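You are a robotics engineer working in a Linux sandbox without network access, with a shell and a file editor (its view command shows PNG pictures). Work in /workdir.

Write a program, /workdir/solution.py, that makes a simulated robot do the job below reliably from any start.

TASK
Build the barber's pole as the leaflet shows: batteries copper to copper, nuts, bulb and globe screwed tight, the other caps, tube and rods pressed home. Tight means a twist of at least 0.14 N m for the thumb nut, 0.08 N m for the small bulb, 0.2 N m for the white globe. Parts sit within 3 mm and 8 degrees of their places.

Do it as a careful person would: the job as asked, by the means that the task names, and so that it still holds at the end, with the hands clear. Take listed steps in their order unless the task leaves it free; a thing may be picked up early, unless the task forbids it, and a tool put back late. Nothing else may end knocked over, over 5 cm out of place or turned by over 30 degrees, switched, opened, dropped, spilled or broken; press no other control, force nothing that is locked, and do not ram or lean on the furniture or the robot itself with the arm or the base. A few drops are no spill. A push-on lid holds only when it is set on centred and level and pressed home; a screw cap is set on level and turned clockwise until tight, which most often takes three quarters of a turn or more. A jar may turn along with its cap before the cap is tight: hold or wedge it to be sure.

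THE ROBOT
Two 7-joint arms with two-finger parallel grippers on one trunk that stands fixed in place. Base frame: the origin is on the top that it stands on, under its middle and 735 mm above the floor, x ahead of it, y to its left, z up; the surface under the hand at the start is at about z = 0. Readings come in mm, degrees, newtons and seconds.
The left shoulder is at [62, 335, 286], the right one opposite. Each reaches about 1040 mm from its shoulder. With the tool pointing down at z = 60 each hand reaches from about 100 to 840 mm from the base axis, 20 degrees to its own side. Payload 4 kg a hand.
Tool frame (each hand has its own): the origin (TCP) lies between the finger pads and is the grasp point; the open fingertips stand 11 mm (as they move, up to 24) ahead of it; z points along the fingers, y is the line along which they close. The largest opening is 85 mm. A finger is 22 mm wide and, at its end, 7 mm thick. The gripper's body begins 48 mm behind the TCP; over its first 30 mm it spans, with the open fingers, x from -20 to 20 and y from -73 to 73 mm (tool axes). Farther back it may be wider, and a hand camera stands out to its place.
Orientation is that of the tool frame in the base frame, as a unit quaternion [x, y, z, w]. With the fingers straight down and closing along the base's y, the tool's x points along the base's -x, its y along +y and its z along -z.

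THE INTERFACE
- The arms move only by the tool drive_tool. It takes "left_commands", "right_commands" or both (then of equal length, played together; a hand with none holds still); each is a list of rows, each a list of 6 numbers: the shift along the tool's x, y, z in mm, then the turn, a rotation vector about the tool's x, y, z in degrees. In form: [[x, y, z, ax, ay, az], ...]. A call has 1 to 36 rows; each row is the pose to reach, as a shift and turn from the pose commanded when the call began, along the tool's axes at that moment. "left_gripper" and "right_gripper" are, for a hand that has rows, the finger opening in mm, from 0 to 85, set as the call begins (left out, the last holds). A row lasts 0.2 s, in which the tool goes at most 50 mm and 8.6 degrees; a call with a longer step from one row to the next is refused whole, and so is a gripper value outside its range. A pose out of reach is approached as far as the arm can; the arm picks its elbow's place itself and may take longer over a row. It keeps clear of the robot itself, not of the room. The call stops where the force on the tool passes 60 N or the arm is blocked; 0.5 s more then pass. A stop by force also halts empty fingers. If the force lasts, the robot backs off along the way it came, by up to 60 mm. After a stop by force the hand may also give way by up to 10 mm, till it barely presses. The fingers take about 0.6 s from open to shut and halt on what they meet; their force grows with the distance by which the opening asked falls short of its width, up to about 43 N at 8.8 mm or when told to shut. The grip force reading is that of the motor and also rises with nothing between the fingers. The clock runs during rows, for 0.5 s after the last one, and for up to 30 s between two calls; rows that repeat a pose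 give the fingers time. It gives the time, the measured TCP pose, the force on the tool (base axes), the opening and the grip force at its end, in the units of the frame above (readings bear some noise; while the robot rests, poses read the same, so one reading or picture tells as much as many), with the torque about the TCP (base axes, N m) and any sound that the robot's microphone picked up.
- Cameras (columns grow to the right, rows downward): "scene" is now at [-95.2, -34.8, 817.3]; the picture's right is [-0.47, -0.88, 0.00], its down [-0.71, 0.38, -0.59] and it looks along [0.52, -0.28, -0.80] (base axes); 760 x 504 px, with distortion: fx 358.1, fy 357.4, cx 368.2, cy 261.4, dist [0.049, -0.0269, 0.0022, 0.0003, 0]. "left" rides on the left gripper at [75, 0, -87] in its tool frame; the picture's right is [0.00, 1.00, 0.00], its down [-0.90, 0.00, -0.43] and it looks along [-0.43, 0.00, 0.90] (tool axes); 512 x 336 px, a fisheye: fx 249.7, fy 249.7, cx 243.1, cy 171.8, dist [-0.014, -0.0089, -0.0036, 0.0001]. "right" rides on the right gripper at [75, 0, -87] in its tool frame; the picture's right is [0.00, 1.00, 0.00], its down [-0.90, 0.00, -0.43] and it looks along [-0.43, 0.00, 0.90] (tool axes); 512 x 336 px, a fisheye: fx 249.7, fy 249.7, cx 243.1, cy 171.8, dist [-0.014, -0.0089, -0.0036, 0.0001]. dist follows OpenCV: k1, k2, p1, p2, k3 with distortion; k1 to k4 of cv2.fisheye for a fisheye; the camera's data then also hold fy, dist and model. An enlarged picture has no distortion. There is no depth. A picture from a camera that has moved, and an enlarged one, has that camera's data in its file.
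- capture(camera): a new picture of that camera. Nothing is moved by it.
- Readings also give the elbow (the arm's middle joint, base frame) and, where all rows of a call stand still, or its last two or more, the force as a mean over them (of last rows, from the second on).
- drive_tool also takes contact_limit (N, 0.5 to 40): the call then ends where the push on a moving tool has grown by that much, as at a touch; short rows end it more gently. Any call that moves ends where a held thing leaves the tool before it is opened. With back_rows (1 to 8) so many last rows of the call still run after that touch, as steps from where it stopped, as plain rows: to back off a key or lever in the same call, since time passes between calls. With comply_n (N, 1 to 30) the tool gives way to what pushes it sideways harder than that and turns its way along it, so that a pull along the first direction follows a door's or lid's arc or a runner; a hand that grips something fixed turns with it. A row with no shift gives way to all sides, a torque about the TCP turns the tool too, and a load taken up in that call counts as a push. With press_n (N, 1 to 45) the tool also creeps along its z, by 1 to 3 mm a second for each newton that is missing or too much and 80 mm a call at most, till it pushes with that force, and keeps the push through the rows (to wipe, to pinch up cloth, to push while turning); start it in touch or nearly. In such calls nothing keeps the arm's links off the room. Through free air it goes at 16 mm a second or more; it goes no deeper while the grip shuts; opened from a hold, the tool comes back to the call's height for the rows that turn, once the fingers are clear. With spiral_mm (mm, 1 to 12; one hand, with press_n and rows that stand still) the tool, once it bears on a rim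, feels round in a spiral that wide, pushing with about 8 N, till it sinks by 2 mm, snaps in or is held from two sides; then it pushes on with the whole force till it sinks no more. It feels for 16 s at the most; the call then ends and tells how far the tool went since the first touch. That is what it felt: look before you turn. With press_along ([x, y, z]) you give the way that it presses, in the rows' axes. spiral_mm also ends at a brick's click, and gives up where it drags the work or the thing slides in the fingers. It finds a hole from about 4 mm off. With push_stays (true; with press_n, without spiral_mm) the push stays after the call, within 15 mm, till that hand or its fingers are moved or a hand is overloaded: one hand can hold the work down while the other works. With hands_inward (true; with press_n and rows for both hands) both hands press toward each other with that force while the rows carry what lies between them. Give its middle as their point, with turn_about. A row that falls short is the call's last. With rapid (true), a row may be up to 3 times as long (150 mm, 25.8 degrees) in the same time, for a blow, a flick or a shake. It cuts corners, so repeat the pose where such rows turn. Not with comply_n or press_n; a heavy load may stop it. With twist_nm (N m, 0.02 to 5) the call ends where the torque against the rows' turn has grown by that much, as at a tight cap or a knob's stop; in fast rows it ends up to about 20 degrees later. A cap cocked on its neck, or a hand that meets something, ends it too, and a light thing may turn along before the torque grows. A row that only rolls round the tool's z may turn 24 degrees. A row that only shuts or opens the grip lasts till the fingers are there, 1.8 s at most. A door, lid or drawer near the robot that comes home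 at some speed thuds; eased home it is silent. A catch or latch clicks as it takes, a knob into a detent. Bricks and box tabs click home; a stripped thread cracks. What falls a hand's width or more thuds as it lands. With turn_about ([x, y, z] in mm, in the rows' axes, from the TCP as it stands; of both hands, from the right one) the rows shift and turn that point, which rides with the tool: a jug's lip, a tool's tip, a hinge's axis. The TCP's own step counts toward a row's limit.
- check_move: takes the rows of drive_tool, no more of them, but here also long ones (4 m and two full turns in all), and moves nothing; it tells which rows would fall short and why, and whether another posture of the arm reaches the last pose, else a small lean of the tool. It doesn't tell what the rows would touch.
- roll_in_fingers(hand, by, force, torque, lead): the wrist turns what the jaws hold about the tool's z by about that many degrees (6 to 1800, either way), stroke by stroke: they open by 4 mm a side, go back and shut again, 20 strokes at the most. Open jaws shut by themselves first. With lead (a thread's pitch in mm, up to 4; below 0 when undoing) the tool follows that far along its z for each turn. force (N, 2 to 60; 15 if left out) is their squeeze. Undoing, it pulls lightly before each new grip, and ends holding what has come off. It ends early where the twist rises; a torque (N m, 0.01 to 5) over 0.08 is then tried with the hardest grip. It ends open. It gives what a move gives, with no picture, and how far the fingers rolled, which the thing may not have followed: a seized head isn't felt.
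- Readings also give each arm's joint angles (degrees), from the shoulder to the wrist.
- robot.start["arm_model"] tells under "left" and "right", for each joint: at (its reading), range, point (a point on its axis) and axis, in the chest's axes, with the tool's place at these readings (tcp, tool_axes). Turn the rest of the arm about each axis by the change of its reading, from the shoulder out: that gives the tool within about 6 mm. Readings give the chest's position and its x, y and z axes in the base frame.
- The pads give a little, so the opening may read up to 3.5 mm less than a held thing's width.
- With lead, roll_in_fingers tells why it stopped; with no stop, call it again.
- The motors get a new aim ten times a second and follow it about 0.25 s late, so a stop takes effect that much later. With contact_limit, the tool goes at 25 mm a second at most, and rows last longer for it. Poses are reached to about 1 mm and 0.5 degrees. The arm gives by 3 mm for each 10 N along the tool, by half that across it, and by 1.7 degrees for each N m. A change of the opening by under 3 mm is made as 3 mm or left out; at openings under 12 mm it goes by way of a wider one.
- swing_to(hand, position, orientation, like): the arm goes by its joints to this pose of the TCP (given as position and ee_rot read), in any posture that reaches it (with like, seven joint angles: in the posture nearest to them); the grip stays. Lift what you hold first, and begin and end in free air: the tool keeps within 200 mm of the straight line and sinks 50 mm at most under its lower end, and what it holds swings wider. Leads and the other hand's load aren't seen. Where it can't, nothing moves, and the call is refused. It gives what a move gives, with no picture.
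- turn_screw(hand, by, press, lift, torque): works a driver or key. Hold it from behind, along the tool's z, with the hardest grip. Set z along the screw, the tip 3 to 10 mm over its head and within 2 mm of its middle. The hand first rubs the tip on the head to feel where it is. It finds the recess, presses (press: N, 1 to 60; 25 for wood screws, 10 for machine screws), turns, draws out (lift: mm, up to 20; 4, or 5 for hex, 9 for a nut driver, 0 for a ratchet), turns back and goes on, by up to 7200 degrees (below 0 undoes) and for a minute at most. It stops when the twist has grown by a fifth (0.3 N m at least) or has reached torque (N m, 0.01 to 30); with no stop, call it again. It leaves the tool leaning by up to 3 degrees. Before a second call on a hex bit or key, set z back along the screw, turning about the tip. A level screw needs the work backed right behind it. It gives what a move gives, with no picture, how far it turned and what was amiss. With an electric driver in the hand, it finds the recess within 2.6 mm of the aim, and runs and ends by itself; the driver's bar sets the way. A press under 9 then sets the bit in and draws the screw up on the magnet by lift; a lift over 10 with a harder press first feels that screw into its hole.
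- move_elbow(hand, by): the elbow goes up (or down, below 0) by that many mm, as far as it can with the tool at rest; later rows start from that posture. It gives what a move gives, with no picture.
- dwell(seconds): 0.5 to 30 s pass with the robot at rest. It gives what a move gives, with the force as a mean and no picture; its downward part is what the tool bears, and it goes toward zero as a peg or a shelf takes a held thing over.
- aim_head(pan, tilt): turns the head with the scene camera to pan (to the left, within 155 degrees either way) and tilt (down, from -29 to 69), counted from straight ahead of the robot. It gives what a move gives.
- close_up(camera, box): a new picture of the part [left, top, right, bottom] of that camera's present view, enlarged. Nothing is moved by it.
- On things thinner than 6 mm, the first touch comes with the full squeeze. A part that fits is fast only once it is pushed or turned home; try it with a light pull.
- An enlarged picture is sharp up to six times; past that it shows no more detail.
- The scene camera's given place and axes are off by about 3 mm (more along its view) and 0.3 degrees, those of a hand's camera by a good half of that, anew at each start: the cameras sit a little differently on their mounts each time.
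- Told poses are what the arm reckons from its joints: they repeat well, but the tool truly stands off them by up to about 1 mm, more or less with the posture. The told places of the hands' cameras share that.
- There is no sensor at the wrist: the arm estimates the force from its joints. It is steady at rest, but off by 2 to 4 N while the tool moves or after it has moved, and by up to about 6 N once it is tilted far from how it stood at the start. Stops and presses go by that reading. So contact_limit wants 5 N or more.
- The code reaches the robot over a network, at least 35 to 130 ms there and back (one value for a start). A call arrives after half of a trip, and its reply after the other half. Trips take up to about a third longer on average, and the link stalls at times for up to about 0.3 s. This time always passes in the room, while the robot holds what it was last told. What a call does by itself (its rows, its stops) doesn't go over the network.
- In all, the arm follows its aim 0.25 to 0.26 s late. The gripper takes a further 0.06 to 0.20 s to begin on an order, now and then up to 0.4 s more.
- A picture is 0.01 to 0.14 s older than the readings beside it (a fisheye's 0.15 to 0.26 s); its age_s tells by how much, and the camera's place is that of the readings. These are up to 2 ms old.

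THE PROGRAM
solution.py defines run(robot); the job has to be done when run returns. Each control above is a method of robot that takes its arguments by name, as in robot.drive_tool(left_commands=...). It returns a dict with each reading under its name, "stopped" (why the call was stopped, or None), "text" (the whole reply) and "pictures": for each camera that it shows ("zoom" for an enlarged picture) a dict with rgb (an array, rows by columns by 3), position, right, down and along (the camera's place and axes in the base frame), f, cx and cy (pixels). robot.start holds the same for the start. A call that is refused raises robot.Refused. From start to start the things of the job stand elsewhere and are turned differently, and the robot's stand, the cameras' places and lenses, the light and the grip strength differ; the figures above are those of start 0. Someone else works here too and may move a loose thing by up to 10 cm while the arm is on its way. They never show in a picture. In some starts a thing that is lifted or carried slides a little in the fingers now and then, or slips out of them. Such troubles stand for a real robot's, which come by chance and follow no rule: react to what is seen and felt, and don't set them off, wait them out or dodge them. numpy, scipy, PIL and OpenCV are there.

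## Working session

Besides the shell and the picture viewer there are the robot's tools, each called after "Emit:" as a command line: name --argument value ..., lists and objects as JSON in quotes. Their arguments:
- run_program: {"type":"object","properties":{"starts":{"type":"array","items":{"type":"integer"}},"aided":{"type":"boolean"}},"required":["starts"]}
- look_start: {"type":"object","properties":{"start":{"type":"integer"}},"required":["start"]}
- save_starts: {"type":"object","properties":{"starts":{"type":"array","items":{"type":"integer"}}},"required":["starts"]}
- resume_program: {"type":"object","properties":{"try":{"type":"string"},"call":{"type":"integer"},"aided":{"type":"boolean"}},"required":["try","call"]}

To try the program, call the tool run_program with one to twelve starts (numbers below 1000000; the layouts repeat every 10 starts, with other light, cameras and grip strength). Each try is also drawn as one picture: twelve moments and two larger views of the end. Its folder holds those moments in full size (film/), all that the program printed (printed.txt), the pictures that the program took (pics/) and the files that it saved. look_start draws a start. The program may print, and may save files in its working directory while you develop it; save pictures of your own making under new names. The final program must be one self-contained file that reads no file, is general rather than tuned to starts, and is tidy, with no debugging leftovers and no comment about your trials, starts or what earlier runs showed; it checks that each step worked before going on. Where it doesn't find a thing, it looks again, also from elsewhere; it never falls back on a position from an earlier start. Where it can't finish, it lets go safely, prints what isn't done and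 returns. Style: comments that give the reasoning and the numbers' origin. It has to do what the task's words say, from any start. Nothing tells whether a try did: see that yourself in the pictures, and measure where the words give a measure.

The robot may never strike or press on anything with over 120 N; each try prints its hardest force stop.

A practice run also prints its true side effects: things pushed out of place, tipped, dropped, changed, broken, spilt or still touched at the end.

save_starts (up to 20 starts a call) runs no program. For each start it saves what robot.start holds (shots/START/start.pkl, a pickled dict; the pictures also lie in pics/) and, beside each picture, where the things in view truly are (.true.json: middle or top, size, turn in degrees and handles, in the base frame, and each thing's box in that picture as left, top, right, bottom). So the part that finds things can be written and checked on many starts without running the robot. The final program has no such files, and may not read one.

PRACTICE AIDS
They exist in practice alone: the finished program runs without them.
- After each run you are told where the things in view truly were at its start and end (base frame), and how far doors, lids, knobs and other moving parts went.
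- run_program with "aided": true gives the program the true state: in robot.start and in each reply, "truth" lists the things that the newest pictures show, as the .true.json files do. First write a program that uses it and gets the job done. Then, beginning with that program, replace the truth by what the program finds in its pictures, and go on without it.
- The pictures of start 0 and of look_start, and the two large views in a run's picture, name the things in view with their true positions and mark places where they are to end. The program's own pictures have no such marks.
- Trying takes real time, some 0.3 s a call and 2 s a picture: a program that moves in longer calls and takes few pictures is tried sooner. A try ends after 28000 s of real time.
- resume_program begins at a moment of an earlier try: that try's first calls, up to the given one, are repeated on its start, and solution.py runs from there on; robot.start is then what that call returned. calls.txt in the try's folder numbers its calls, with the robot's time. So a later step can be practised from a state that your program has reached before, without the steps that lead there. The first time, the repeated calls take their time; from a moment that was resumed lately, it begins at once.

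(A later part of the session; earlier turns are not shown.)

```bash
cd /workdir; for s in 73 71; do echo ==== $s; awk '/== topple/,0' runs/056_start$s/log.txt | grep -v "^ J  \|travel\|^ plan\|^ work\|^ sight" | cut -c1-210; done
```

```text
==== 73
== topple the guard rod t158
 close look guard rod [(0.86, [147.6, 25.0], 0.0)]
 still there 0.77 [-0.1 -0.1 -0.8]
 in hand #73 [(0.72, [-0.0, -0.0, 0.3]), (0.72, [-0.0, -0.0, 0.3])] w 9.9
 J leant #77 231 -98 160 roll 130 swing -15 j 6 20 -41 121 -1 48 114 e 200 -321 683 
DROPPED the guard rod #78 [196. -85.   6.] None
== 10 the guard rod #80 t191
 above #82 [(0.3, 90, 227, -79, 0, 166), (0.25, 90, 216, -76, 0, -13)]
 aside [(np.float64(0.26), 90, 227.8, -79.4, 0.0, 0), (np.float64(0.21), 90, 216.5, -76.6, 0.0, 0)] T(283 -90 z-2 y76 t90)
 ends [0.051, 0.051]
 J before #84 238 -36 155 roll 27 swing -12 j 34 20 -30 117 13 46 3 e 179 -256 682 
 J lifted #85 238 -36 155 roll 27 swing -4 j 50 17 -10 118 3 45 13 e 144 -237 688 
 seen [(0.6, 90, 280, -92, 0), (0.57, 90, 276, -92, 12), (0.35, 90, 328, -104, 12), (0.32, 90, 328, -104, 0), (0.31, 90, 219, -78, 12)]
 above #89 [(0.51, 90, 282, -92, 0, 166), (0.44, 90, 278, -91, 0, -13)]
 aside [(np.float64(0.43), 90, 282.4, -92.3, 0.0, 0), (np.float64(0.41), 90, 278.3, -91.6, 0.0, 0)] T(283 -90 z-2 y76 t90)
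 ends [0.115, 0.38]
 still there 0.55 [ 0.1  0.6 -2.9]
 in hand #96 [(0.39, [-0.0, 1.4, 1.2]), (0.39, [-0.0, 1.4, 1.2])] w 9.9
 aside to [ 542. -367.] 66
  eased #100 [0. 0. 0.] F1 T(543 -364 z-2 y156 t90) 
   LET GO T(542 -363 z-2 y156 t90)
 above #105 [(0.56, 90, 545, -365, 0, -114), (0.56, 90, 544, -368, 0, 66)]
 aside [(np.float64(0.56), 90, 545.3, -365.5, 0.0, 0), (np.float64(0.52), 90, 544.1, -368.5, 0.0, 0)] T(544 -364 z-1 y156 t90)
 ends [0.086, 0.213]
 TURN OVER T(544 -364 z-1 y156 t90) [ 543.7 -369.2    0. ] 66
 J leaning #109 550 -354 50 roll -124 swing 53 j 41 78 55 64 -9 84 -116 e 377 -65 368 
 J turned #112 538 -379 107 roll -77 swing 13 j -14 40 20 104 -59 61 -41 e 325 -405 602 
  eased #113 [0. 0. 0.] F-0 T(547 -362 z1 y-136 t1) 
   LET GO T(549 -365 z0 y-135 t2)
 TURNED T(547 -362 z0 y-135 t0) [ 546.6 -361.7    0. ]
 J before #116 526 -406 222 roll -96 swing 20 j 15 29 38 89 -19 68 -87 e 264 -281 650 
 J lifted #117 526 -406 222 roll -96 swing 17 j 11 28 32 89 -16 67 -90 e 261 -295 653 
 above #119 [(0.85, 0.0, 547, -362, 0, 0)]
 J before #119 577 -292 252 roll -109 swing 18 j 22 32 31 75 -16 76 -104 e 275 -248 637 
 J lifted #120 577 -292 252 roll -109 swing 11 j 15 31 20 75 -10 75 -109 e 273 -274 644 
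 aside [(np.float64(0.78), 0.0, 547.7, -362.4, 0.0, 0)] T(547 -362 z0 y-135 t0)
 close look guard rod [(0.76, [547.5, -362.4], 0.0)]
 still there 0.80 [ 0.  -0.  -0.7]
 in hand #131 [(0.72, [0.0, 0.1, 0.5]), (0.72, [0.0, 0.1, 0.5])] w 9.5
 in hand #136 [(0.65, [-0.0, 0.0, 0.6]), (0.65, [-0.0, 0.0, 0.6])] w 9.5
 steer 0.79 0.92 [-0.4 -0.2] [-0.3  0.1]
  touch #139 [0.5 0.  0.8] F6 T(362 -203 z47 y-112 t0) 
  press16 #140 [ 1.   1.2 -1.5] F16 T(362 -202 z46 y-112 t0) heard: snap
  eased #141 [-0.9 -0.4 -0.1] F3 T(361 -203 z46 y-112 t0) 
   LET GO T(361 -203 z46 y-112 t0)
 inspect 0.81 [ 0.1 -0.  -0.5] T(361 -203 z46 y-112 t0) 0
== topple the guard rod t321
 close look guard rod [(0.82, [120.6, 54.7], 0.0)]
 still there 0.79 [-0.1 -0.1 -0.9]
 in hand #153 [(0.75, [-0.0, 0.0, 0.7]), (0.75, [-0.0, 0.0, 0.7])] w 9.9
 J leant #157 574 -339 158 roll -135 swing 14 j 14 44 20 71 -4 77 -137 e 349 -263 583 
DROPPED the guard rod #158 [ 546. -363.    5.] None
== 11 the guard rod #160 t364
 above #162 [(0.32, 0.0, 556, -355, 0, 0)]
 aside [(np.float64(0.3), 0.0, 556.3, -355.7, 0.0, 0)] T(623 -300 z-1 y-51 t90)
 seen [(0.46, 90, 392, -415, 0), (0.42, 90, 479, -510, 0), (0.4, 90, 435, -462, 0), (0.37, 90, 520, -555, 0), (0.34, 90, 623, -304, 0)]
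 above #168 [(0.53, 90, 622, -303, 0, 40), (0.47, 90, 621, -303, 0, -141)]
 aside [(np.float64(0.51), 90, 622.1, -303.6, 0.0, 0), (np.float64(0.51), 90, 621.7, -303.7, 0.0, 0)] T(623 -300 z-1 y-51 t90)
 ends [0.19, 0.146]
 still there 0.66 [-1.3  1.6 -1.8]
 in hand #175 [(0.68, [0.0, 0.0, 1.4]), (0.68, [0.0, 0.0, 1.4])] w 9.5
 aside to [ 606. -385.] 99
 J before #176 621 -303 40 roll 46 swing -19 j -9 52 -22 79 23 52 19 e 389 -390 541 
 J lifted #177 621 -303 40 roll 46 swing -15 j -6 52 -17 79 18 51 23 e 387 -374 545 
  eased #179 [0. 0. 0.] F2 T(608 -389 z-1 y-170 t90) 
   LET GO T(608 -389 z-1 y-170 t90)
 above #184 [(0.4, 90, 604, -388, 0, -81), (0.36, 90, 604, -392, 0, 98)]
 aside [(np.float64(0.35), 90, 604.2, -388.4, 0.0, 0), (np.float64(0.32), 90, 604.9, -392.4, 0.0, 0)] T(608 -389 z-1 y-170 t90)
 ends [0.282, 0.05]
 seen [(0.58, 90, 539, -569, 0), (0.54, 90, 487, -512, 0), (0.52, 90, 440, -461, 0), (0.52, 90, 605, -392, 0), (0.47, 90, 395, -413, 0), (0.46, 90, 433, -612, 0)]
 above #190 [(0.43, 90, 394, -416, 0, 132), (0.41, 90, 392, -415, 0, -48), (0.24, 0.0, 398, -421, 0, 0)]
 aside [(np.float64(0.42), 90, 394.2, -416.8, 0.0, 0), (np.float64(0.41), 90, 392.6, -415.1, 0.0, 0), (np.float64(0.19), 0.0, 398.5, -421.7, 0.0, 0)] T(608 -389 z-1 y-170 t90)
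 ends [0.041, 0.112]
TROUBLE the hand cannot get at the guard rod [ 392. -414.    0.] T(361 -203 z46 y-112 t0)
== 11 the guard rod #192 t427
 above #196 [(0.4, 90, 392, -415, 0, 133), (0.33, 90, 390, -416, 0, -47)]
 aside [(np.float64(0.42), 90, 393.0, -415.3, 0.0, 0), (np.float64(0.24), 90, 390.1, -416.6, 0.0, 0)] T(361 -203 z46 y-112 t0)
 ends [0.046, 0.183]
TROUBLE the hand cannot get at the guard rod [ 390. -412.    0.] T(361 -203 z46 y-112 t0)
== 11 the guard rod #198 t438
 above #202 [(0.42, 90, 394, -416, 0, 132), (0.32, 90, 389, -416, 0, -47)]
 aside [(np.float64(0.42), 90, 394.2, -417.0, 0.0, 0), (np.float64(0.23), 90, 389.8, -416.7, 0.0, 0)] T(361 -203 z46 y-112 t0)
 ends [0.04, 0.12]
TROUBLE the hand cannot get at the guard rod [ 391. -414.    0.] T(361 -203 z46 y-112 t0)
== 11 the guard rod #204 t448
 above #208 [(0.32, 90, 390, -417, 0, 133), (0.3, 90, 389, -416, 0, -47)]
 aside [(np.float64(0.23), 90, 390.9, -417.9, 0.0, 0), (np.float64(0.23), 90, 389.8, -416.7, 0.0, 0)] T(361 -203 z46 y-112 t0)
 ends [0.03, 0.444]
 seen [(0.54, 90, 339, -580, 0), (0.52, 90, 262, -387, 0), (0.46, 90, 393, -415, 0), (0.39, 90, 414, -662, 0), (0.37, 90, 437, -463, 0), (0.37, 90, 217, -406, 0)]
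 above #214 [(0.42, 90, 275, -413, 0, 43), (0.4, 90, 276, -413, 0, -137)]
 aside [(np.float64(0.28), 90, 275.8, -413.9, 0.0, 0), (np.float64(0.28), 90, 276.3, -413.5, 0.0, 0)] T(361 -203 z46 y-112 t0)
 ends [0.359, 0.782]
 above #218 [(0.36, 90, 407, -439, 0, 133), (0.36, 90, 448, -484, 0, -47), (0.34, 90, 409, -441, 0, -47), (0.32, 90, 452, -488, 0, 133)]
 aside [(np.float64(0.24), 90, 407.3, -439.9, 0.0, 0), (np.float64(0.39), 90, 448.6, -484.2, 0.0, 0), (np.float64(0.23), 90, 409.2, -442.0, 0.0, 0), (np.float64(0.2), 90, 452.2, -488.0, 0.0, 0)] T(608 -389 z-1 
 ends [0.069, 0.332]
 above #223 []
 above #225 [(0.34, 90, 359, -586, 0, -47), (0.34, 90, 360, -587, 0, 133), (0.24, 90, 311, -552, 0, -47), (0.21, 90, 316, -558, 0, 133)]
SHORT [ 0.8 -2.3  5.3] []
 aside [(np.float64(0.25), 90, 359.3, -586.3, 0.0, 0), (np.float64(0.28), 90, 360.3, -587.4, 0.0, 0), (np.float64(0.18), 90, 311.5, -552.3, 0.0, 0), (np.float64(0.19), 90, 321.0, -562.9, 29.7, -4)] T(608 -389 z
 ends [0.073, 0.091]
TROUBLE the arm was stopped: stopped in row 3 (right hand): the held thing left the tool; the commanded pose is now the measured one [ 391. -414.    0.] T(361 -203 z46 y-112 t0)
FAILED the guard rod could not be put in its place
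== topple the striped drum t505
 close look striped drum [(0.97, [287.1, -299.7], 0.0)]
 still there 0.71 [ 0.3  0.1 -0.9]
 in hand #241 [(0.58, [-0.0, 0.1, 1.0]), (0.58, [-0.0, 0.1, 1.0])] w 42.5
 J leant #245 524 -303 128 roll -143 swing 8 j 17 50 11 70 6 85 -150 e 370 -237 554 
DROPPED the striped drum #246 [ 475. -346.   15.] None
 above #250 [(0.25, 90, 495, -334, 0, 31)]
 aside [(np.float64(0.29), 90, 495.2, -334.7, 0.0, 0)] T(537 -309 z-9 y122 t90)
 seen [(0.77, 90, 537, -308, 0), (0.69, 90, 536, -308, 11), (0.47, 90, 537, -308, 46), (0.37, 90, 503, -329, 0), (0.36, 90, 506, -327, 11)]
 above #256 [(0.6, 90, 536, -309, 0, 32)]
 aside [(np.float64(0.62), 90, 536.7, -309.2, 0.0, 0)] T(537 -309 z-9 y122 t90)
 still there 0.36 [-0.2  0.4 -1.5]
 in hand #263 [(0.55, [-0.0, 0.0, 1.6]), (0.55, [-0.0, 0.0, 1.6])] w 42.5
 aside to [ 542. -367.] 72
 J before #264 537 -309 48 roll 38 swing -24 j -18 46 -33 98 34 45 0 e 346 -432 577 
 J lifted #265 537 -309 48 roll 39 swing -2 j 0 41 -2 99 2 39 27 e 337 -331 601 
  eased #267 [0. 0. 0.] F3 T(542 -367 z-9 y161 t90) 
   LET GO T(542 -367 z-9 y161 t90)
 above #271 [(0.44, 90, 539, -372, 0, 71)]
 aside [(np.float64(0.43), 90, 539.6, -372.8, 0.0, 0)] T(542 -367 z-9 y161 t90)
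 TURN OVER T(542 -367 z-9 y161 t90) [ 539.6 -372.8    0. ] 71
 J leaning #275 557 -317 88 roll -123 swing 41 j 42 71 44 64 3 85 -121 e 361 -67 419 
 J turned #278 551 -340 137 roll -77 swing 5 j -17 37 9 100 -50 59 -51 e 305 -409 619 
  eased #279 [0. 0. 0.] F-0 T(555 -330 z4 y125 t0) 
   LET GO T(554 -330 z0 y125 t0)
 TURNED T(554 -330 z0 y125 t0) [ 554.5 -330.4    0. ]
 above #284 [(0.98, 0.0, 554, -329, 0, 0)]
 aside [(np.float64(0.91), 0.0, 554.3, -329.9, 0.0, 0)] T(554 -330 z0 y125 t0)
RECOVERED the striped drum t621 T(554 -330 z0 y125 t0)
DONE 620.7
==== 71
== topple the guard rod t159
 close look guard rod [(0.8, [202.0, -73.4], 0.0)]
 still there 0.75 [ 0.1  0.1 -0.9]
 in hand #72 [(0.66, [-0.0, 0.1, 1.1]), (0.66, [-0.0, 0.1, 1.1])] w 10.0
 J leant #75 226 -160 160 roll 155 swing -4 j 22 13 -14 125 -7 53 148 e 151 -298 695 
DROPPED the guard rod #76 [ 189. -160.    7.] None
== 10 the guard rod #78 t186
 above #80 [(0.26, 90, 222, -163, 0, 179), (0.22, 90, 214, -163, 0, -1)]
 aside [(np.float64(0.23), 90, 222.5, -163.1, 0.0, 0), (np.float64(0.2), 90, 214.7, -163.1, 0.0, 0)] T(291 -162 z-1 y-91 t90)
 ends [0.155, 0.052]
 seen [(0.58, 0.0, 174, -48, 12), (0.55, 0.0, 147, -20, 12), (0.53, 90, 284, -164, 12), (0.51, 90, 284, -164, 0), (0.46, 0.0, 173, -45, 0), (0.44, 0.0, 172, -38, 0)]
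 above #87 [(0.43, 90, 290, -164, 0, 180), (0.43, 90, 288, -164, 0, -1)]
 aside [(np.float64(0.35), 90, 290.1, -164.8, 0.0, 0), (np.float64(0.35), 90, 288.2, -164.5, 0.0, 0)] T(291 -162 z-1 y-91 t90)
 ends [0.595, 0.776]
 above #91 [(0.4, 90, 261, -163, 0, 179), (0.39, 90, 256, -163, 0, 0)]
 aside [(np.float64(0.31), 90, 261.8, -163.9, 0.0, 0), (np.float64(0.32), 90, 256.6, -163.9, 0.0, 0)] T(291 -162 z-1 y-91 t90)
 ends [0.694, 0.516]
 above #96 [(0.37, 90, 324, -164, 0, 178), (0.36, 90, 319, -164, 0, -1), (0.36, 90, 330, -164, 12, 179), (0.35, 90, 327, -164, 12, -1)]
 aside [(np.float64(0.34), 90, 324.9, -164.7, 0.0, 0), (np.float64(0.35), 90, 319.5, -164.6, 0.0, 0), (np.float64(0.31), 90, 330.2, -164.5, 12.0, 0), (np.float64(0.32), 90, 327.7, -164.4, 12.0, 0)] T(291 -162 z
 ends [0.435, 0.067]
 seen [(0.75, 90, 399, -476, 0), (0.69, 0.0, 117, 12, 0), (0.69, 0.0, 146, -16, 0), (0.69, 90, 395, -472, 0), (0.69, 0.0, 117, 11, 0), (0.68, 0.0, 143, -15, 0)]
 above #119 [(0.38, 90, 396, -473, 0, 136), (0.37, 90, 395, -472, 0, -44)]
 aside [(np.float64(0.39), 90, 396.7, -473.5, 0.0, 0), (np.float64(0.39), 90, 395.9, -472.8, 0.0, 0)] T(291 -162 z-1 y-91 t90)
 ends [0.04, 0.155]
 above #125 [(0.47, 90, 289, -164, 0, 0), (0.46, 90, 290, -164, 0, 180), (0.44, 90, 290, -163, 12, 179), (0.42, 90, 290, -163, 12, -1)]
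 aside [(np.float64(0.42), 90, 289.3, -164.9, 0.0, 0), (np.float64(0.43), 90, 290.2, -164.9, 0.0, 0), (np.float64(0.4), 90, 290.9, -163.8, 12.0, 0), (np.float64(0.37), 90, 290.6, -163.8, 12.0, 0)] T(291 -162 z-
 ends [0.115, 0.283]
 still there 0.37 [ 0.   1.9 -0.6]
 in hand #132 [(0.42, [0.0, -0.0, 2.4]), (0.42, [0.0, -0.0, 2.4])] w 9.5
 aside to [ 540. -399.] 60
  eased #136 [0. 0. 0.] F2 T(542 -396 z-1 y-31 t90) 
   LET GO T(540 -394 z-1 y149 t90)
 above #141 [(0.55, 90, 537, -394, 0, 60), (0.51, 90, 538, -394, 0, -121)]
 aside [(np.float64(0.46), 90, 538.0, -394.8, 0.0, 0), (np.float64(0.51), 90, 538.3, -394.3, 0.0, 0)] T(540 -394 z-1 y149 t90)
 ends [0.05, 0.176]
 TURN OVER T(540 -394 z-1 y149 t90) [ 536.3 -397.8    0. ] 59
 J before #143 576 -417 155 roll -11 swing 18 j 7 38 29 84 -20 62 -4 e 324 -301 612 
 J lifted #144 576 -417 155 roll -11 swing 12 j 2 37 19 84 -13 60 -9 e 317 -326 619 
 J leaning #146 544 -383 49 roll -126 swing 53 j 37 78 56 62 -10 86 -117 e 396 -88 362 
 J turned #149 529 -407 107 roll -79 swing 13 j -17 39 22 106 -62 60 -40 e 317 -415 607 
  eased #150 [0. 0. 0.] F3 T(539 -390 z0 y-137 t0) 
   LET GO T(540 -390 z0 y-137 t0)
 TURNED T(540 -390 z0 y-137 t0) [ 539.1 -390.2    0. ]
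 J before #153 514 -432 222 roll -99 swing 21 j 14 28 41 90 -20 67 -89 e 262 -286 652 
 J lifted #154 515 -432 222 roll -99 swing 18 j 11 28 36 90 -17 66 -92 e 258 -298 656 
 above #156 [(0.71, 0.0, 539, -390, 0, 0)]
 J before #156 576 -326 253 roll -112 swing 20 j 20 32 34 76 -18 76 -106 e 279 -256 637 
 J lifted #157 576 -326 253 roll -112 swing 12 j 13 31 22 75 -11 75 -111 e 276 -284 643 
 aside [(np.float64(0.72), 0.0, 539.9, -390.3, 0.0, 0)] T(540 -390 z0 y-137 t0)
 close look guard rod [(0.81, [539.9, -390.3], 0.0)]
 still there 0.78 [ 0.  -0.  -0.5]
 in hand #168 [(0.64, [-0.0, 0.2, 0.2]), (0.64, [-0.0, 0.2, 0.2])] w 10.0
 in hand #172 [(0.59, [-0.0, 0.1, 0.3]), (0.59, [-0.0, 0.1, 0.3])] w 10.0
 steer 0.77 0.85 [-0.6  0.1] [0.  0.5]
  touch #175 [-0.4  0.   0.6] F6 T(390 -251 z47 y-117 t0) 
  press16 #176 [ 0.4  0.  -1.7] F14 T(390 -251 z46 y-117 t0) heard: snap
  eased #177 [-0.5  0.2  0.8] F4 T(390 -251 z46 y-117 t0) 
   LET GO T(390 -251 z46 y-117 t0)
 inspect 0.81 [-0.4  0.  -0.3] T(390 -251 z46 y-117 t0) 0
== topple the guard rod t398
 close look guard rod [(0.85, [173.7, -44.8], 0.0)]
 still there 0.73 [ 0.1  0.1 -0.9]
 in hand #190 [(0.7, [0.0, 0.1, 0.6]), (0.7, [0.0, 0.1, 0.6])] w 10.0
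 J leant #195 615 -329 160 roll -135 swing 16 j 14 50 21 59 -6 83 -136 e 377 -256 552 
DROPPED the guard rod #196 [ 587. -354.    7.] None
== 11 the guard rod #198 t434
 above #200 []
 seen [(0.46, 90, 668, -316, 0), (0.46, 90, 668, -315, 11), (0.37, 90, 670, -311, 46), (0.36, 90, 818, -334, 0), (0.35, 90, 702, -218, 0), (0.33, 90, 628, -151, 11)]
 above #204 [(0.46, 90, 675, -317, 0, -144), (0.44, 90, 673, -318, 0, 36)]
 aside [(np.float64(0.49), 90, 675.5, -317.2, 0.0, 0), (np.float64(0.52), 90, 673.1, -319.0, 0.0, 0)] T(675 -316 z-2 y-54 t90)
 ends [0.214, 0.108]
 still there 0.41 [-0.   0.  -2.1]
 in hand #211 [(0.39, [-0.0, -0.0, 2.7]), (0.39, [-0.0, -0.0, 2.7])] w 10.0
 aside to [ 625. -401.] 96
  eased #214 [0. 0. 0.] F3 T(625 -398 z-2 y6 t90) 
   LET GO T(620 -398 z-1 y-174 t90)
 J before #216 628 -432 54 roll 116 swing -26 j -25 55 -31 74 29 58 86 e 366 -485 528 
 J lifted #217 628 -430 54 roll 116 swing -14 j -18 52 -15 75 15 55 96 e 373 -439 543 
 above #220 [(0.5, 90, 618, -399, 0, 97), (0.46, 90, 619, -399, 0, -85)]
 aside [(np.float64(0.46), 90, 618.5, -399.7, 0.0, 0), (np.float64(0.42), 90, 619.1, -399.0, 0.0, 0)] T(620 -398 z-1 y-174 t90)
 ends [0.202, 0.076]
 TURN OVER T(620 -398 z-1 y-174 t90) [ 618.5 -399.7    0. ] 97
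 J leaning #224 617 -383 49 roll -94 swing 52 j 48 74 55 82 0 50 -101 e 338 -32 393 
 J turned #227 620 -411 106 roll -49 swing 7 j -20 59 10 59 -37 86 -45 e 397 -459 502 
  eased #228 [0. 0. 0.] F6 T(618 -392 z0 y-100 t1) 
   LET GO T(616 -391 z0 y-100 t1)
 TURNED T(617 -392 z0 y-100 t0) [ 618.5 -392.     0. ]
 above #233 [(0.84, 0.0, 617, -391, 0, 0)]
 aside [(np.float64(0.77), 0.0, 617.1, -391.7, 0.0, 0)] T(617 -392 z0 y-100 t0)
 close look guard rod [(0.76, [617.2, -391.3], 0.0)]
 still there 0.78 [-0.1 -0.  -1.2]
 in hand #244 [(0.64, [0.0, 0.1, 0.1]), (0.64, [0.0, 0.1, 0.1])] w 9.5
 in hand #248 [(0.59, [0.0, 0.1, 0.2]), (0.59, [0.0, 0.1, 0.2])] w 9.5
 steer 0.76 0.79 [-0.4  0.1] [0.3 1.1]
  touch #251 [-0.5 -0.7  0.8] F7 T(439 -294 z47 y-80 t0) 
  press16 #252 [ 0.2 -0.8 -1.7] F14 T(439 -293 z46 y-80 t0) heard: snap
  eased #253 [-1.  -0.1  0.4] F5 T(438 -293 z46 y-80 t0) 
   LET GO T(437 -294 z45 y-80 t1)
 inspect 0.27 [-2.2 -1.2 -9. ] T(437 -294 z45 y-80 t1) 0
TROUBLE the guard rod does not sit in its place [ 440. -293.   46.] T(437 -294 z45 y-80 t1)
== 11 the guard rod #256 t542
 above #260 [(0.21, 0.0, 436, -295, 46, 0), (0.21, 0.0, 436, -295, 46, 0)]
 aside [(np.float64(0.19), 0.0, 436.4, -295.5, 47.0, 0), (np.float64(0.19), 0.0, 436.3, -295.5, 46.0, 0)] T(437 -294 z45 y-80 t1)
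 seen [(0.54, 90, 395, -461, 11), (0.47, 90, 384, -456, 0), (0.45, 90, 309, -448, 46), (0.44, 90, 302, -457, 11), (0.43, 90, 284, -479, 0), (0.39, 90, 387, -440, 46)]
 above #267 [(0.43, 90, 403, -479, 0, -44), (0.39, 90, 403, -479, 0, 136)]
 aside [(np.float64(0.4), 90, 403.3, -479.9, 0.0, 0), (np.float64(0.38), 90, 403.2, -479.9, 0.0, 0)] T(437 -294 z45 y-80 t1)
 ends [0.042, 0.063]
TROUBLE the hand cannot get at the guard rod [ 406. -483.    0.] T(437 -294 z45 y-80 t1)
== 11 the guard rod #269 t572
 above #273 [(0.32, 90, 400, -482, 0, -44), (0.3, 90, 406, -487, 0, 136)]
 aside [(np.float64(0.2), 90, 401.0, -482.3, 0.0, 0), (np.float64(0.19), 90, 406.1, -487.3, 0.0, 0)] T(437 -294 z45 y-80 t1)
 ends [0.064, 0.345]
 seen [(0.51, 90, 261, -448, 0), (0.47, 90, 396, -474, 0), (0.41, 90, 373, -661, 0), (0.38, 90, 336, -610, 0), (0.35, 90, 204, -471, 0)]
 above #279 [(0.38, 90, 257, -466, 0, -126), (0.38, 90, 255, -468, 0, 54)]
 aside [(np.float64(0.25), 90, 258.0, -466.0, 0.0, 0), (np.float64(0.25), 90, 256.0, -468.8, 0.0, 0)] T(437 -294 z45 y-80 t1)
 ends [0.821, 0.255]
 above #284 [(0.37, 90, 236, -492, 0, -126), (0.3, 90, 233, -496, 0, 54)]
 aside [(np.float64(0.22), 90, 236.5, -492.6, 0.0, 0), (np.float64(0.2), 90, 233.6, -496.5, 0.0, 0)] T(437 -294 z45 y-80 t1)
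 ends [0.347, 0.429]
 above #288 [(0.24, 90, 349, -631, 0, 143), (0.22, 90, 349, -631, 0, -37), (0.2, 90, 314, -592, 0, -37)]
 J before #289 330 -669 247 roll -53 swing 16 j -33 23 39 95 -29 72 -41 e 196 -430 671 stopped in row 19 (right hand): the force on the tool passed its limit at 65 N (the readings are from after the stop); the 
 J lifted #290 330 -669 245 roll -54 swing 12 j -40 22 29 94 -25 71 -47 e 180 -440 672 
SHORT [-0.4  1.8  5.6] ['stops so far: 1, the hardest at 65 N']
 above #293 [(0.44, 90, 383, -635, 0, -93), (0.36, 90, 383, -638, 0, 87)]
SHORT [ 0.9 -3.1 14.6] ['stops so far: 1, the hardest at 65 N']
SHORT [ 1.  -2.2 12.9] ['stops so far: 1, the hardest at 65 N']
SHORT [ -88.5 -103.4 -168.7] ["right hand out of reach, approached as far as the arm can: row 1 (row 1: the arm can't take that pose from this posture; short by 0.0 mm and 3.0 degrees)", 'stops so far: 1, the h
TROUBLE the arm fell short of its goal [ 406. -483.    0.] T(437 -294 z45 y-80 t1)
== 11 the guard rod #296 t637
 above #300 [(0.41, 90, 430, -507, 0, 50), (0.37, 90, 431, -507, 0, -130)]
SHORT [ 3.9 -4.6 24.5] ['stops so far: 1, the hardest at 65 N']
SHORT [ -6.3  -2.5 -18.7] ['stops so far: 1, the hardest at 65 N']
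 seen [(0.45, 90, 475, -542, 0), (0.32, 90, 441, -594, 0)]
 above #306 [(0.35, 90, 474, -561, 0, -39), (0.34, 90, 473, -561, 0, 141)]
 aside [(np.float64(0.22), 90, 474.2, -561.8, 0.0, 0), (np.float64(0.24), 90, 473.5, -561.2, 0.0, 0)] T(437 -294 z45 y-80 t1)
 ends [0.918, 0.665]
 above #310 [(0.34, 90, 415, -620, 0, -39), (0.33, 90, 419, -622, 0, 141), (0.32, 90, 452, -572, 0, 141), (0.32, 90, 448, -570, 0, -39)]
 aside [(np.float64(0.21), 90, 415.9, -620.3, 0.0, 0), (np.float64(0.2), 90, 419.0, -622.8, 0.0, 0), (np.float64(0.18), 90, 452.3, -573.0, 0.0, 0), (np.float64(0.18), 90, 448.6, -570.0, 0.0, 0)] T(437 -294 z45 
 ends [0.035, 0.03]
 J before #326 108 -70 439 roll 10 swing 22 j 32 -18 -28 95 -12 89 19 e -48 -405 684 
 J lifted #327 108 -69 439 roll 10 swing 12 j 50 -15 -18 95 -7 87 11 e -9 -424 690 
 seen [(0.67, 0.0, 146, -16, 0), (0.67, 0.0, 117, 12, 0), (0.66, 0.0, 143, -14, 0), (0.66, 0.0, 117, 9, 0), (0.65, 0.0, 115, 14, 0), (0.55, 90, 492, -481, 0)]
 above #336 [(0.32, 90, 510, -502, 0, -125), (0.31, 90, 510, -503, 0, 55)]
 J before #337 544 -533 211 roll -4 swing 27 j 5 35 46 84 -26 66 8 e 308 -313 624 stopped in row 9 (right hand): the force on the tool passed its limit at 65 N (the readings are from after the stop); the comman
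 J lifted #338 543 -533 211 roll -4 swing 16 j -4 32 28 83 -14 63 0 e 287 -353 639 
 above #340 []
 above #342 [(0.37, 90, 659, -529, 0, -48), (0.35, 90, 661, -531, 0, 132)]
 aside [(np.float64(0.27), 90, 659.2, -529.5, 0.0, 0), (np.float64(0.24), 90, 661.9, -531.9, 0.0, 0)] T(437 -294 z45 y-80 t1)
 ends [0.634, 0.369]
 above #346 []
 seen [(0.83, 0.0, 118, 12, 0), (0.77, 0.0, 116, 13, 0), (0.73, 0.0, 146, -16, 0), (0.66, 0.0, 145, -15, 0), (0.58, 0.0, 113, 14, 0), (0.55, 0.0, 115, 11, 0)]
 above #369 [(0.32, 90, 622, -560, 0, 146), (0.32, 90, 620, -559, 0, -34)]
 J before #369 538 -576 253 roll 59 swing 27 j -4 37 42 71 -24 80 67 e 318 -359 617 
 J lifted #370 538 -576 253 roll 59 swing 12 j -15 34 20 70 -11 77 57 e 288 -401 633 
 aside [(np.float64(0.21), 90, 622.4, -560.9, 0.0, 0), (np.float64(0.2), 90, 620.2, -559.5, 0.0, 0)] T(437 -294 z45 y-80 t1)
 ends [0.428, 0.006]
 above #374 []
 above #376 []
 above #378 []
 still there 0.06 [-1.4 -1.2  3.1]
NOHOLD 0.0 27.2 ['stops so far: 2, the hardest at 65 N']
TROUBLE the fingers did not get hold of the guard rod [ 659. -530.    0.] T(437 -294 z45 y-80 t1)
FAILED the guard rod could not be put in its place
== topple the clear tube t828
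 J before #382 659 -529 26 roll -20 swing 24 j -6 61 28 62 -28 62 -12 e 428 -375 484 
 J lifted #383 659 -530 26 roll -20 swing 2 j -17 59 3 61 -3 58 -27 e 405 -441 499 
 close look clear tube [(0.59, [156.3, -254.2], 0.0)]
 still there 0.50 [ 0.1 -0.2 -0.6]
 in hand #401 [(0.46, [0.4, 0.1, 0.8]), (0.46, [0.4, 0.1, 0.8])] w 58.5
 J leant #405 151 -177 114 roll -130 swing -11 j 83 26 -20 137 36 54 -175 e 87 -144 662 
DROPPED the clear tube #406 [ 248. -258.   31.] None
== 9 the clear tube #410 t874
 above #413 [(0.23, 90, 225, -281, 0, 139)]
 aside [(np.float64(0.21), 90, 225.6, -281.3, 0.0, 0)] T(169 -233 z-6 y49 t90)
 seen [(0.71, 90, 169, -233, 0), (0.42, 90, 175, -236, 11), (0.37, 90, 204, -192, 0)]
 above #424 [(0.57, 90, 168, -231, 0, 139)]
 aside [(np.float64(0.56), 90, 168.9, -231.9, 0.0, 0)] T(169 -233 z-6 y49 t90)
TROUBLE the hand finds no free way [ 169. -232.    0.] T(169 -233 z-6 y49 t90)
== 9 the clear tube #427 t910
 above #432 [(0.57, 90, 170, -232, 0, 139)]
 aside [(np.float64(0.57), 90, 170.2, -232.9, 0.0, 0)] T(169 -233 z-6 y49 t90)
TROUBLE the hand finds no free way [ 170. -233.    0.] T(169 -233 z-6 y49 t90)
== 9 the clear tube #435 t930
 above #440 [(0.56, 90, 169, -232, 0, 139)]
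 aside [(np.float64(0.56), 90, 169.8, -232.9, 0.0, 0)] T(169 -233 z-6 y49 t90)
TROUBLE the hand finds no free way [ 170. -233.    0.] T(169 -233 z-6 y49 t90)
== 9 the clear tube #443 t949
 above #448 [(0.57, 90, 169, -232, 0, 139)]
 aside [(np.float64(0.56), 90, 169.9, -232.9, 0.0, 0)] T(169 -233 z-6 y49 t90)
TROUBLE the hand finds no free way [ 170. -233.    0.] T(169 -233 z-6 y49 t90)
FAILED the clear tube could not be put in its place
DONE 968.7
```

```bash
cd /workdir; ls; ls src dev x; wc -l src/*; cat dev/mk.sh
```

```text
__pycache__
dev
pics
runs
shots
solution.py
src
src_029
src_041
src_044
src_047
src_048
src_050
src_051
src_054
start0
tidy.py
x
dev:
M0.pkl
S.py
circ.py
edges.json
fake.py
k1.py
k2.py
layouts.json
leaf.py
lg.sh
lib0.py
meas.py
mk.sh
mont.py
p49.py
p50.py
p51.py
p52.py
p53.py
res.sh
rz.py
strip.py
sub.py
t1.py
t10.py
t11.py
t12.py
t13.py
t14.py
t15.py
t16.py
t17.py
t18.py
t19.py
t2.py
t20.py
t21.py
t22.py
t23.py
t24.py
t25.py
t26.py
t27.py
t28.py
t3.py
t30.py
t31.py
t32.py
t33.py
t4.py
t40.py
t41.py
t42.py
t43.py
t44.py
t45.py
t46.py
t47.py
t48.py
t49.py
t5.py
t50.py
t6.py
t60.py
t61.py
t62.py
t7.py
t8.py
t9.py
xlib.py

src:
a_base.py
b_arm.py
c_shapes.py
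d_parts.py
e_vision.py
f_eyes.py
g_room.py
h_find.py
i_take.py
j_build.py
z_run.py

x:
bulb.py
d1.py
d2.py
e1.py
e10.py
e11.py
e12.py
e13.py
e14.py
e15.py
e16.py
e17.py
e18.py
e19.py
e2.py
e20.py
e21.py
e22.py
e23.py
e25.py
e26.py
e27.py
e28.py
e29.py
e3.py
e30.py
e4.py
e5.py
e6.py
e7.py
e8.py
e9.py
elbow.py
full.py
full2.py
res.py
state71.py
    63 src/a_base.py
   282 src/b_arm.py
   124 src/c_shapes.py
   212 src/d_parts.py
   299 src/e_vision.py
    32 src/f_eyes.py
   194 src/g_room.py
   261 src/h_find.py
   235 src/i_take.py
   380 src/j_build.py
    14 src/z_run.py
  2096 total
#!/bin/bash
# mk.sh experiment.py  -> solution.py
cd /workdir; cat src/[a-y]_*.py dev/xlib.py $1 > solution.py; python -m py_compile solution.py && wc -l solution.py
```

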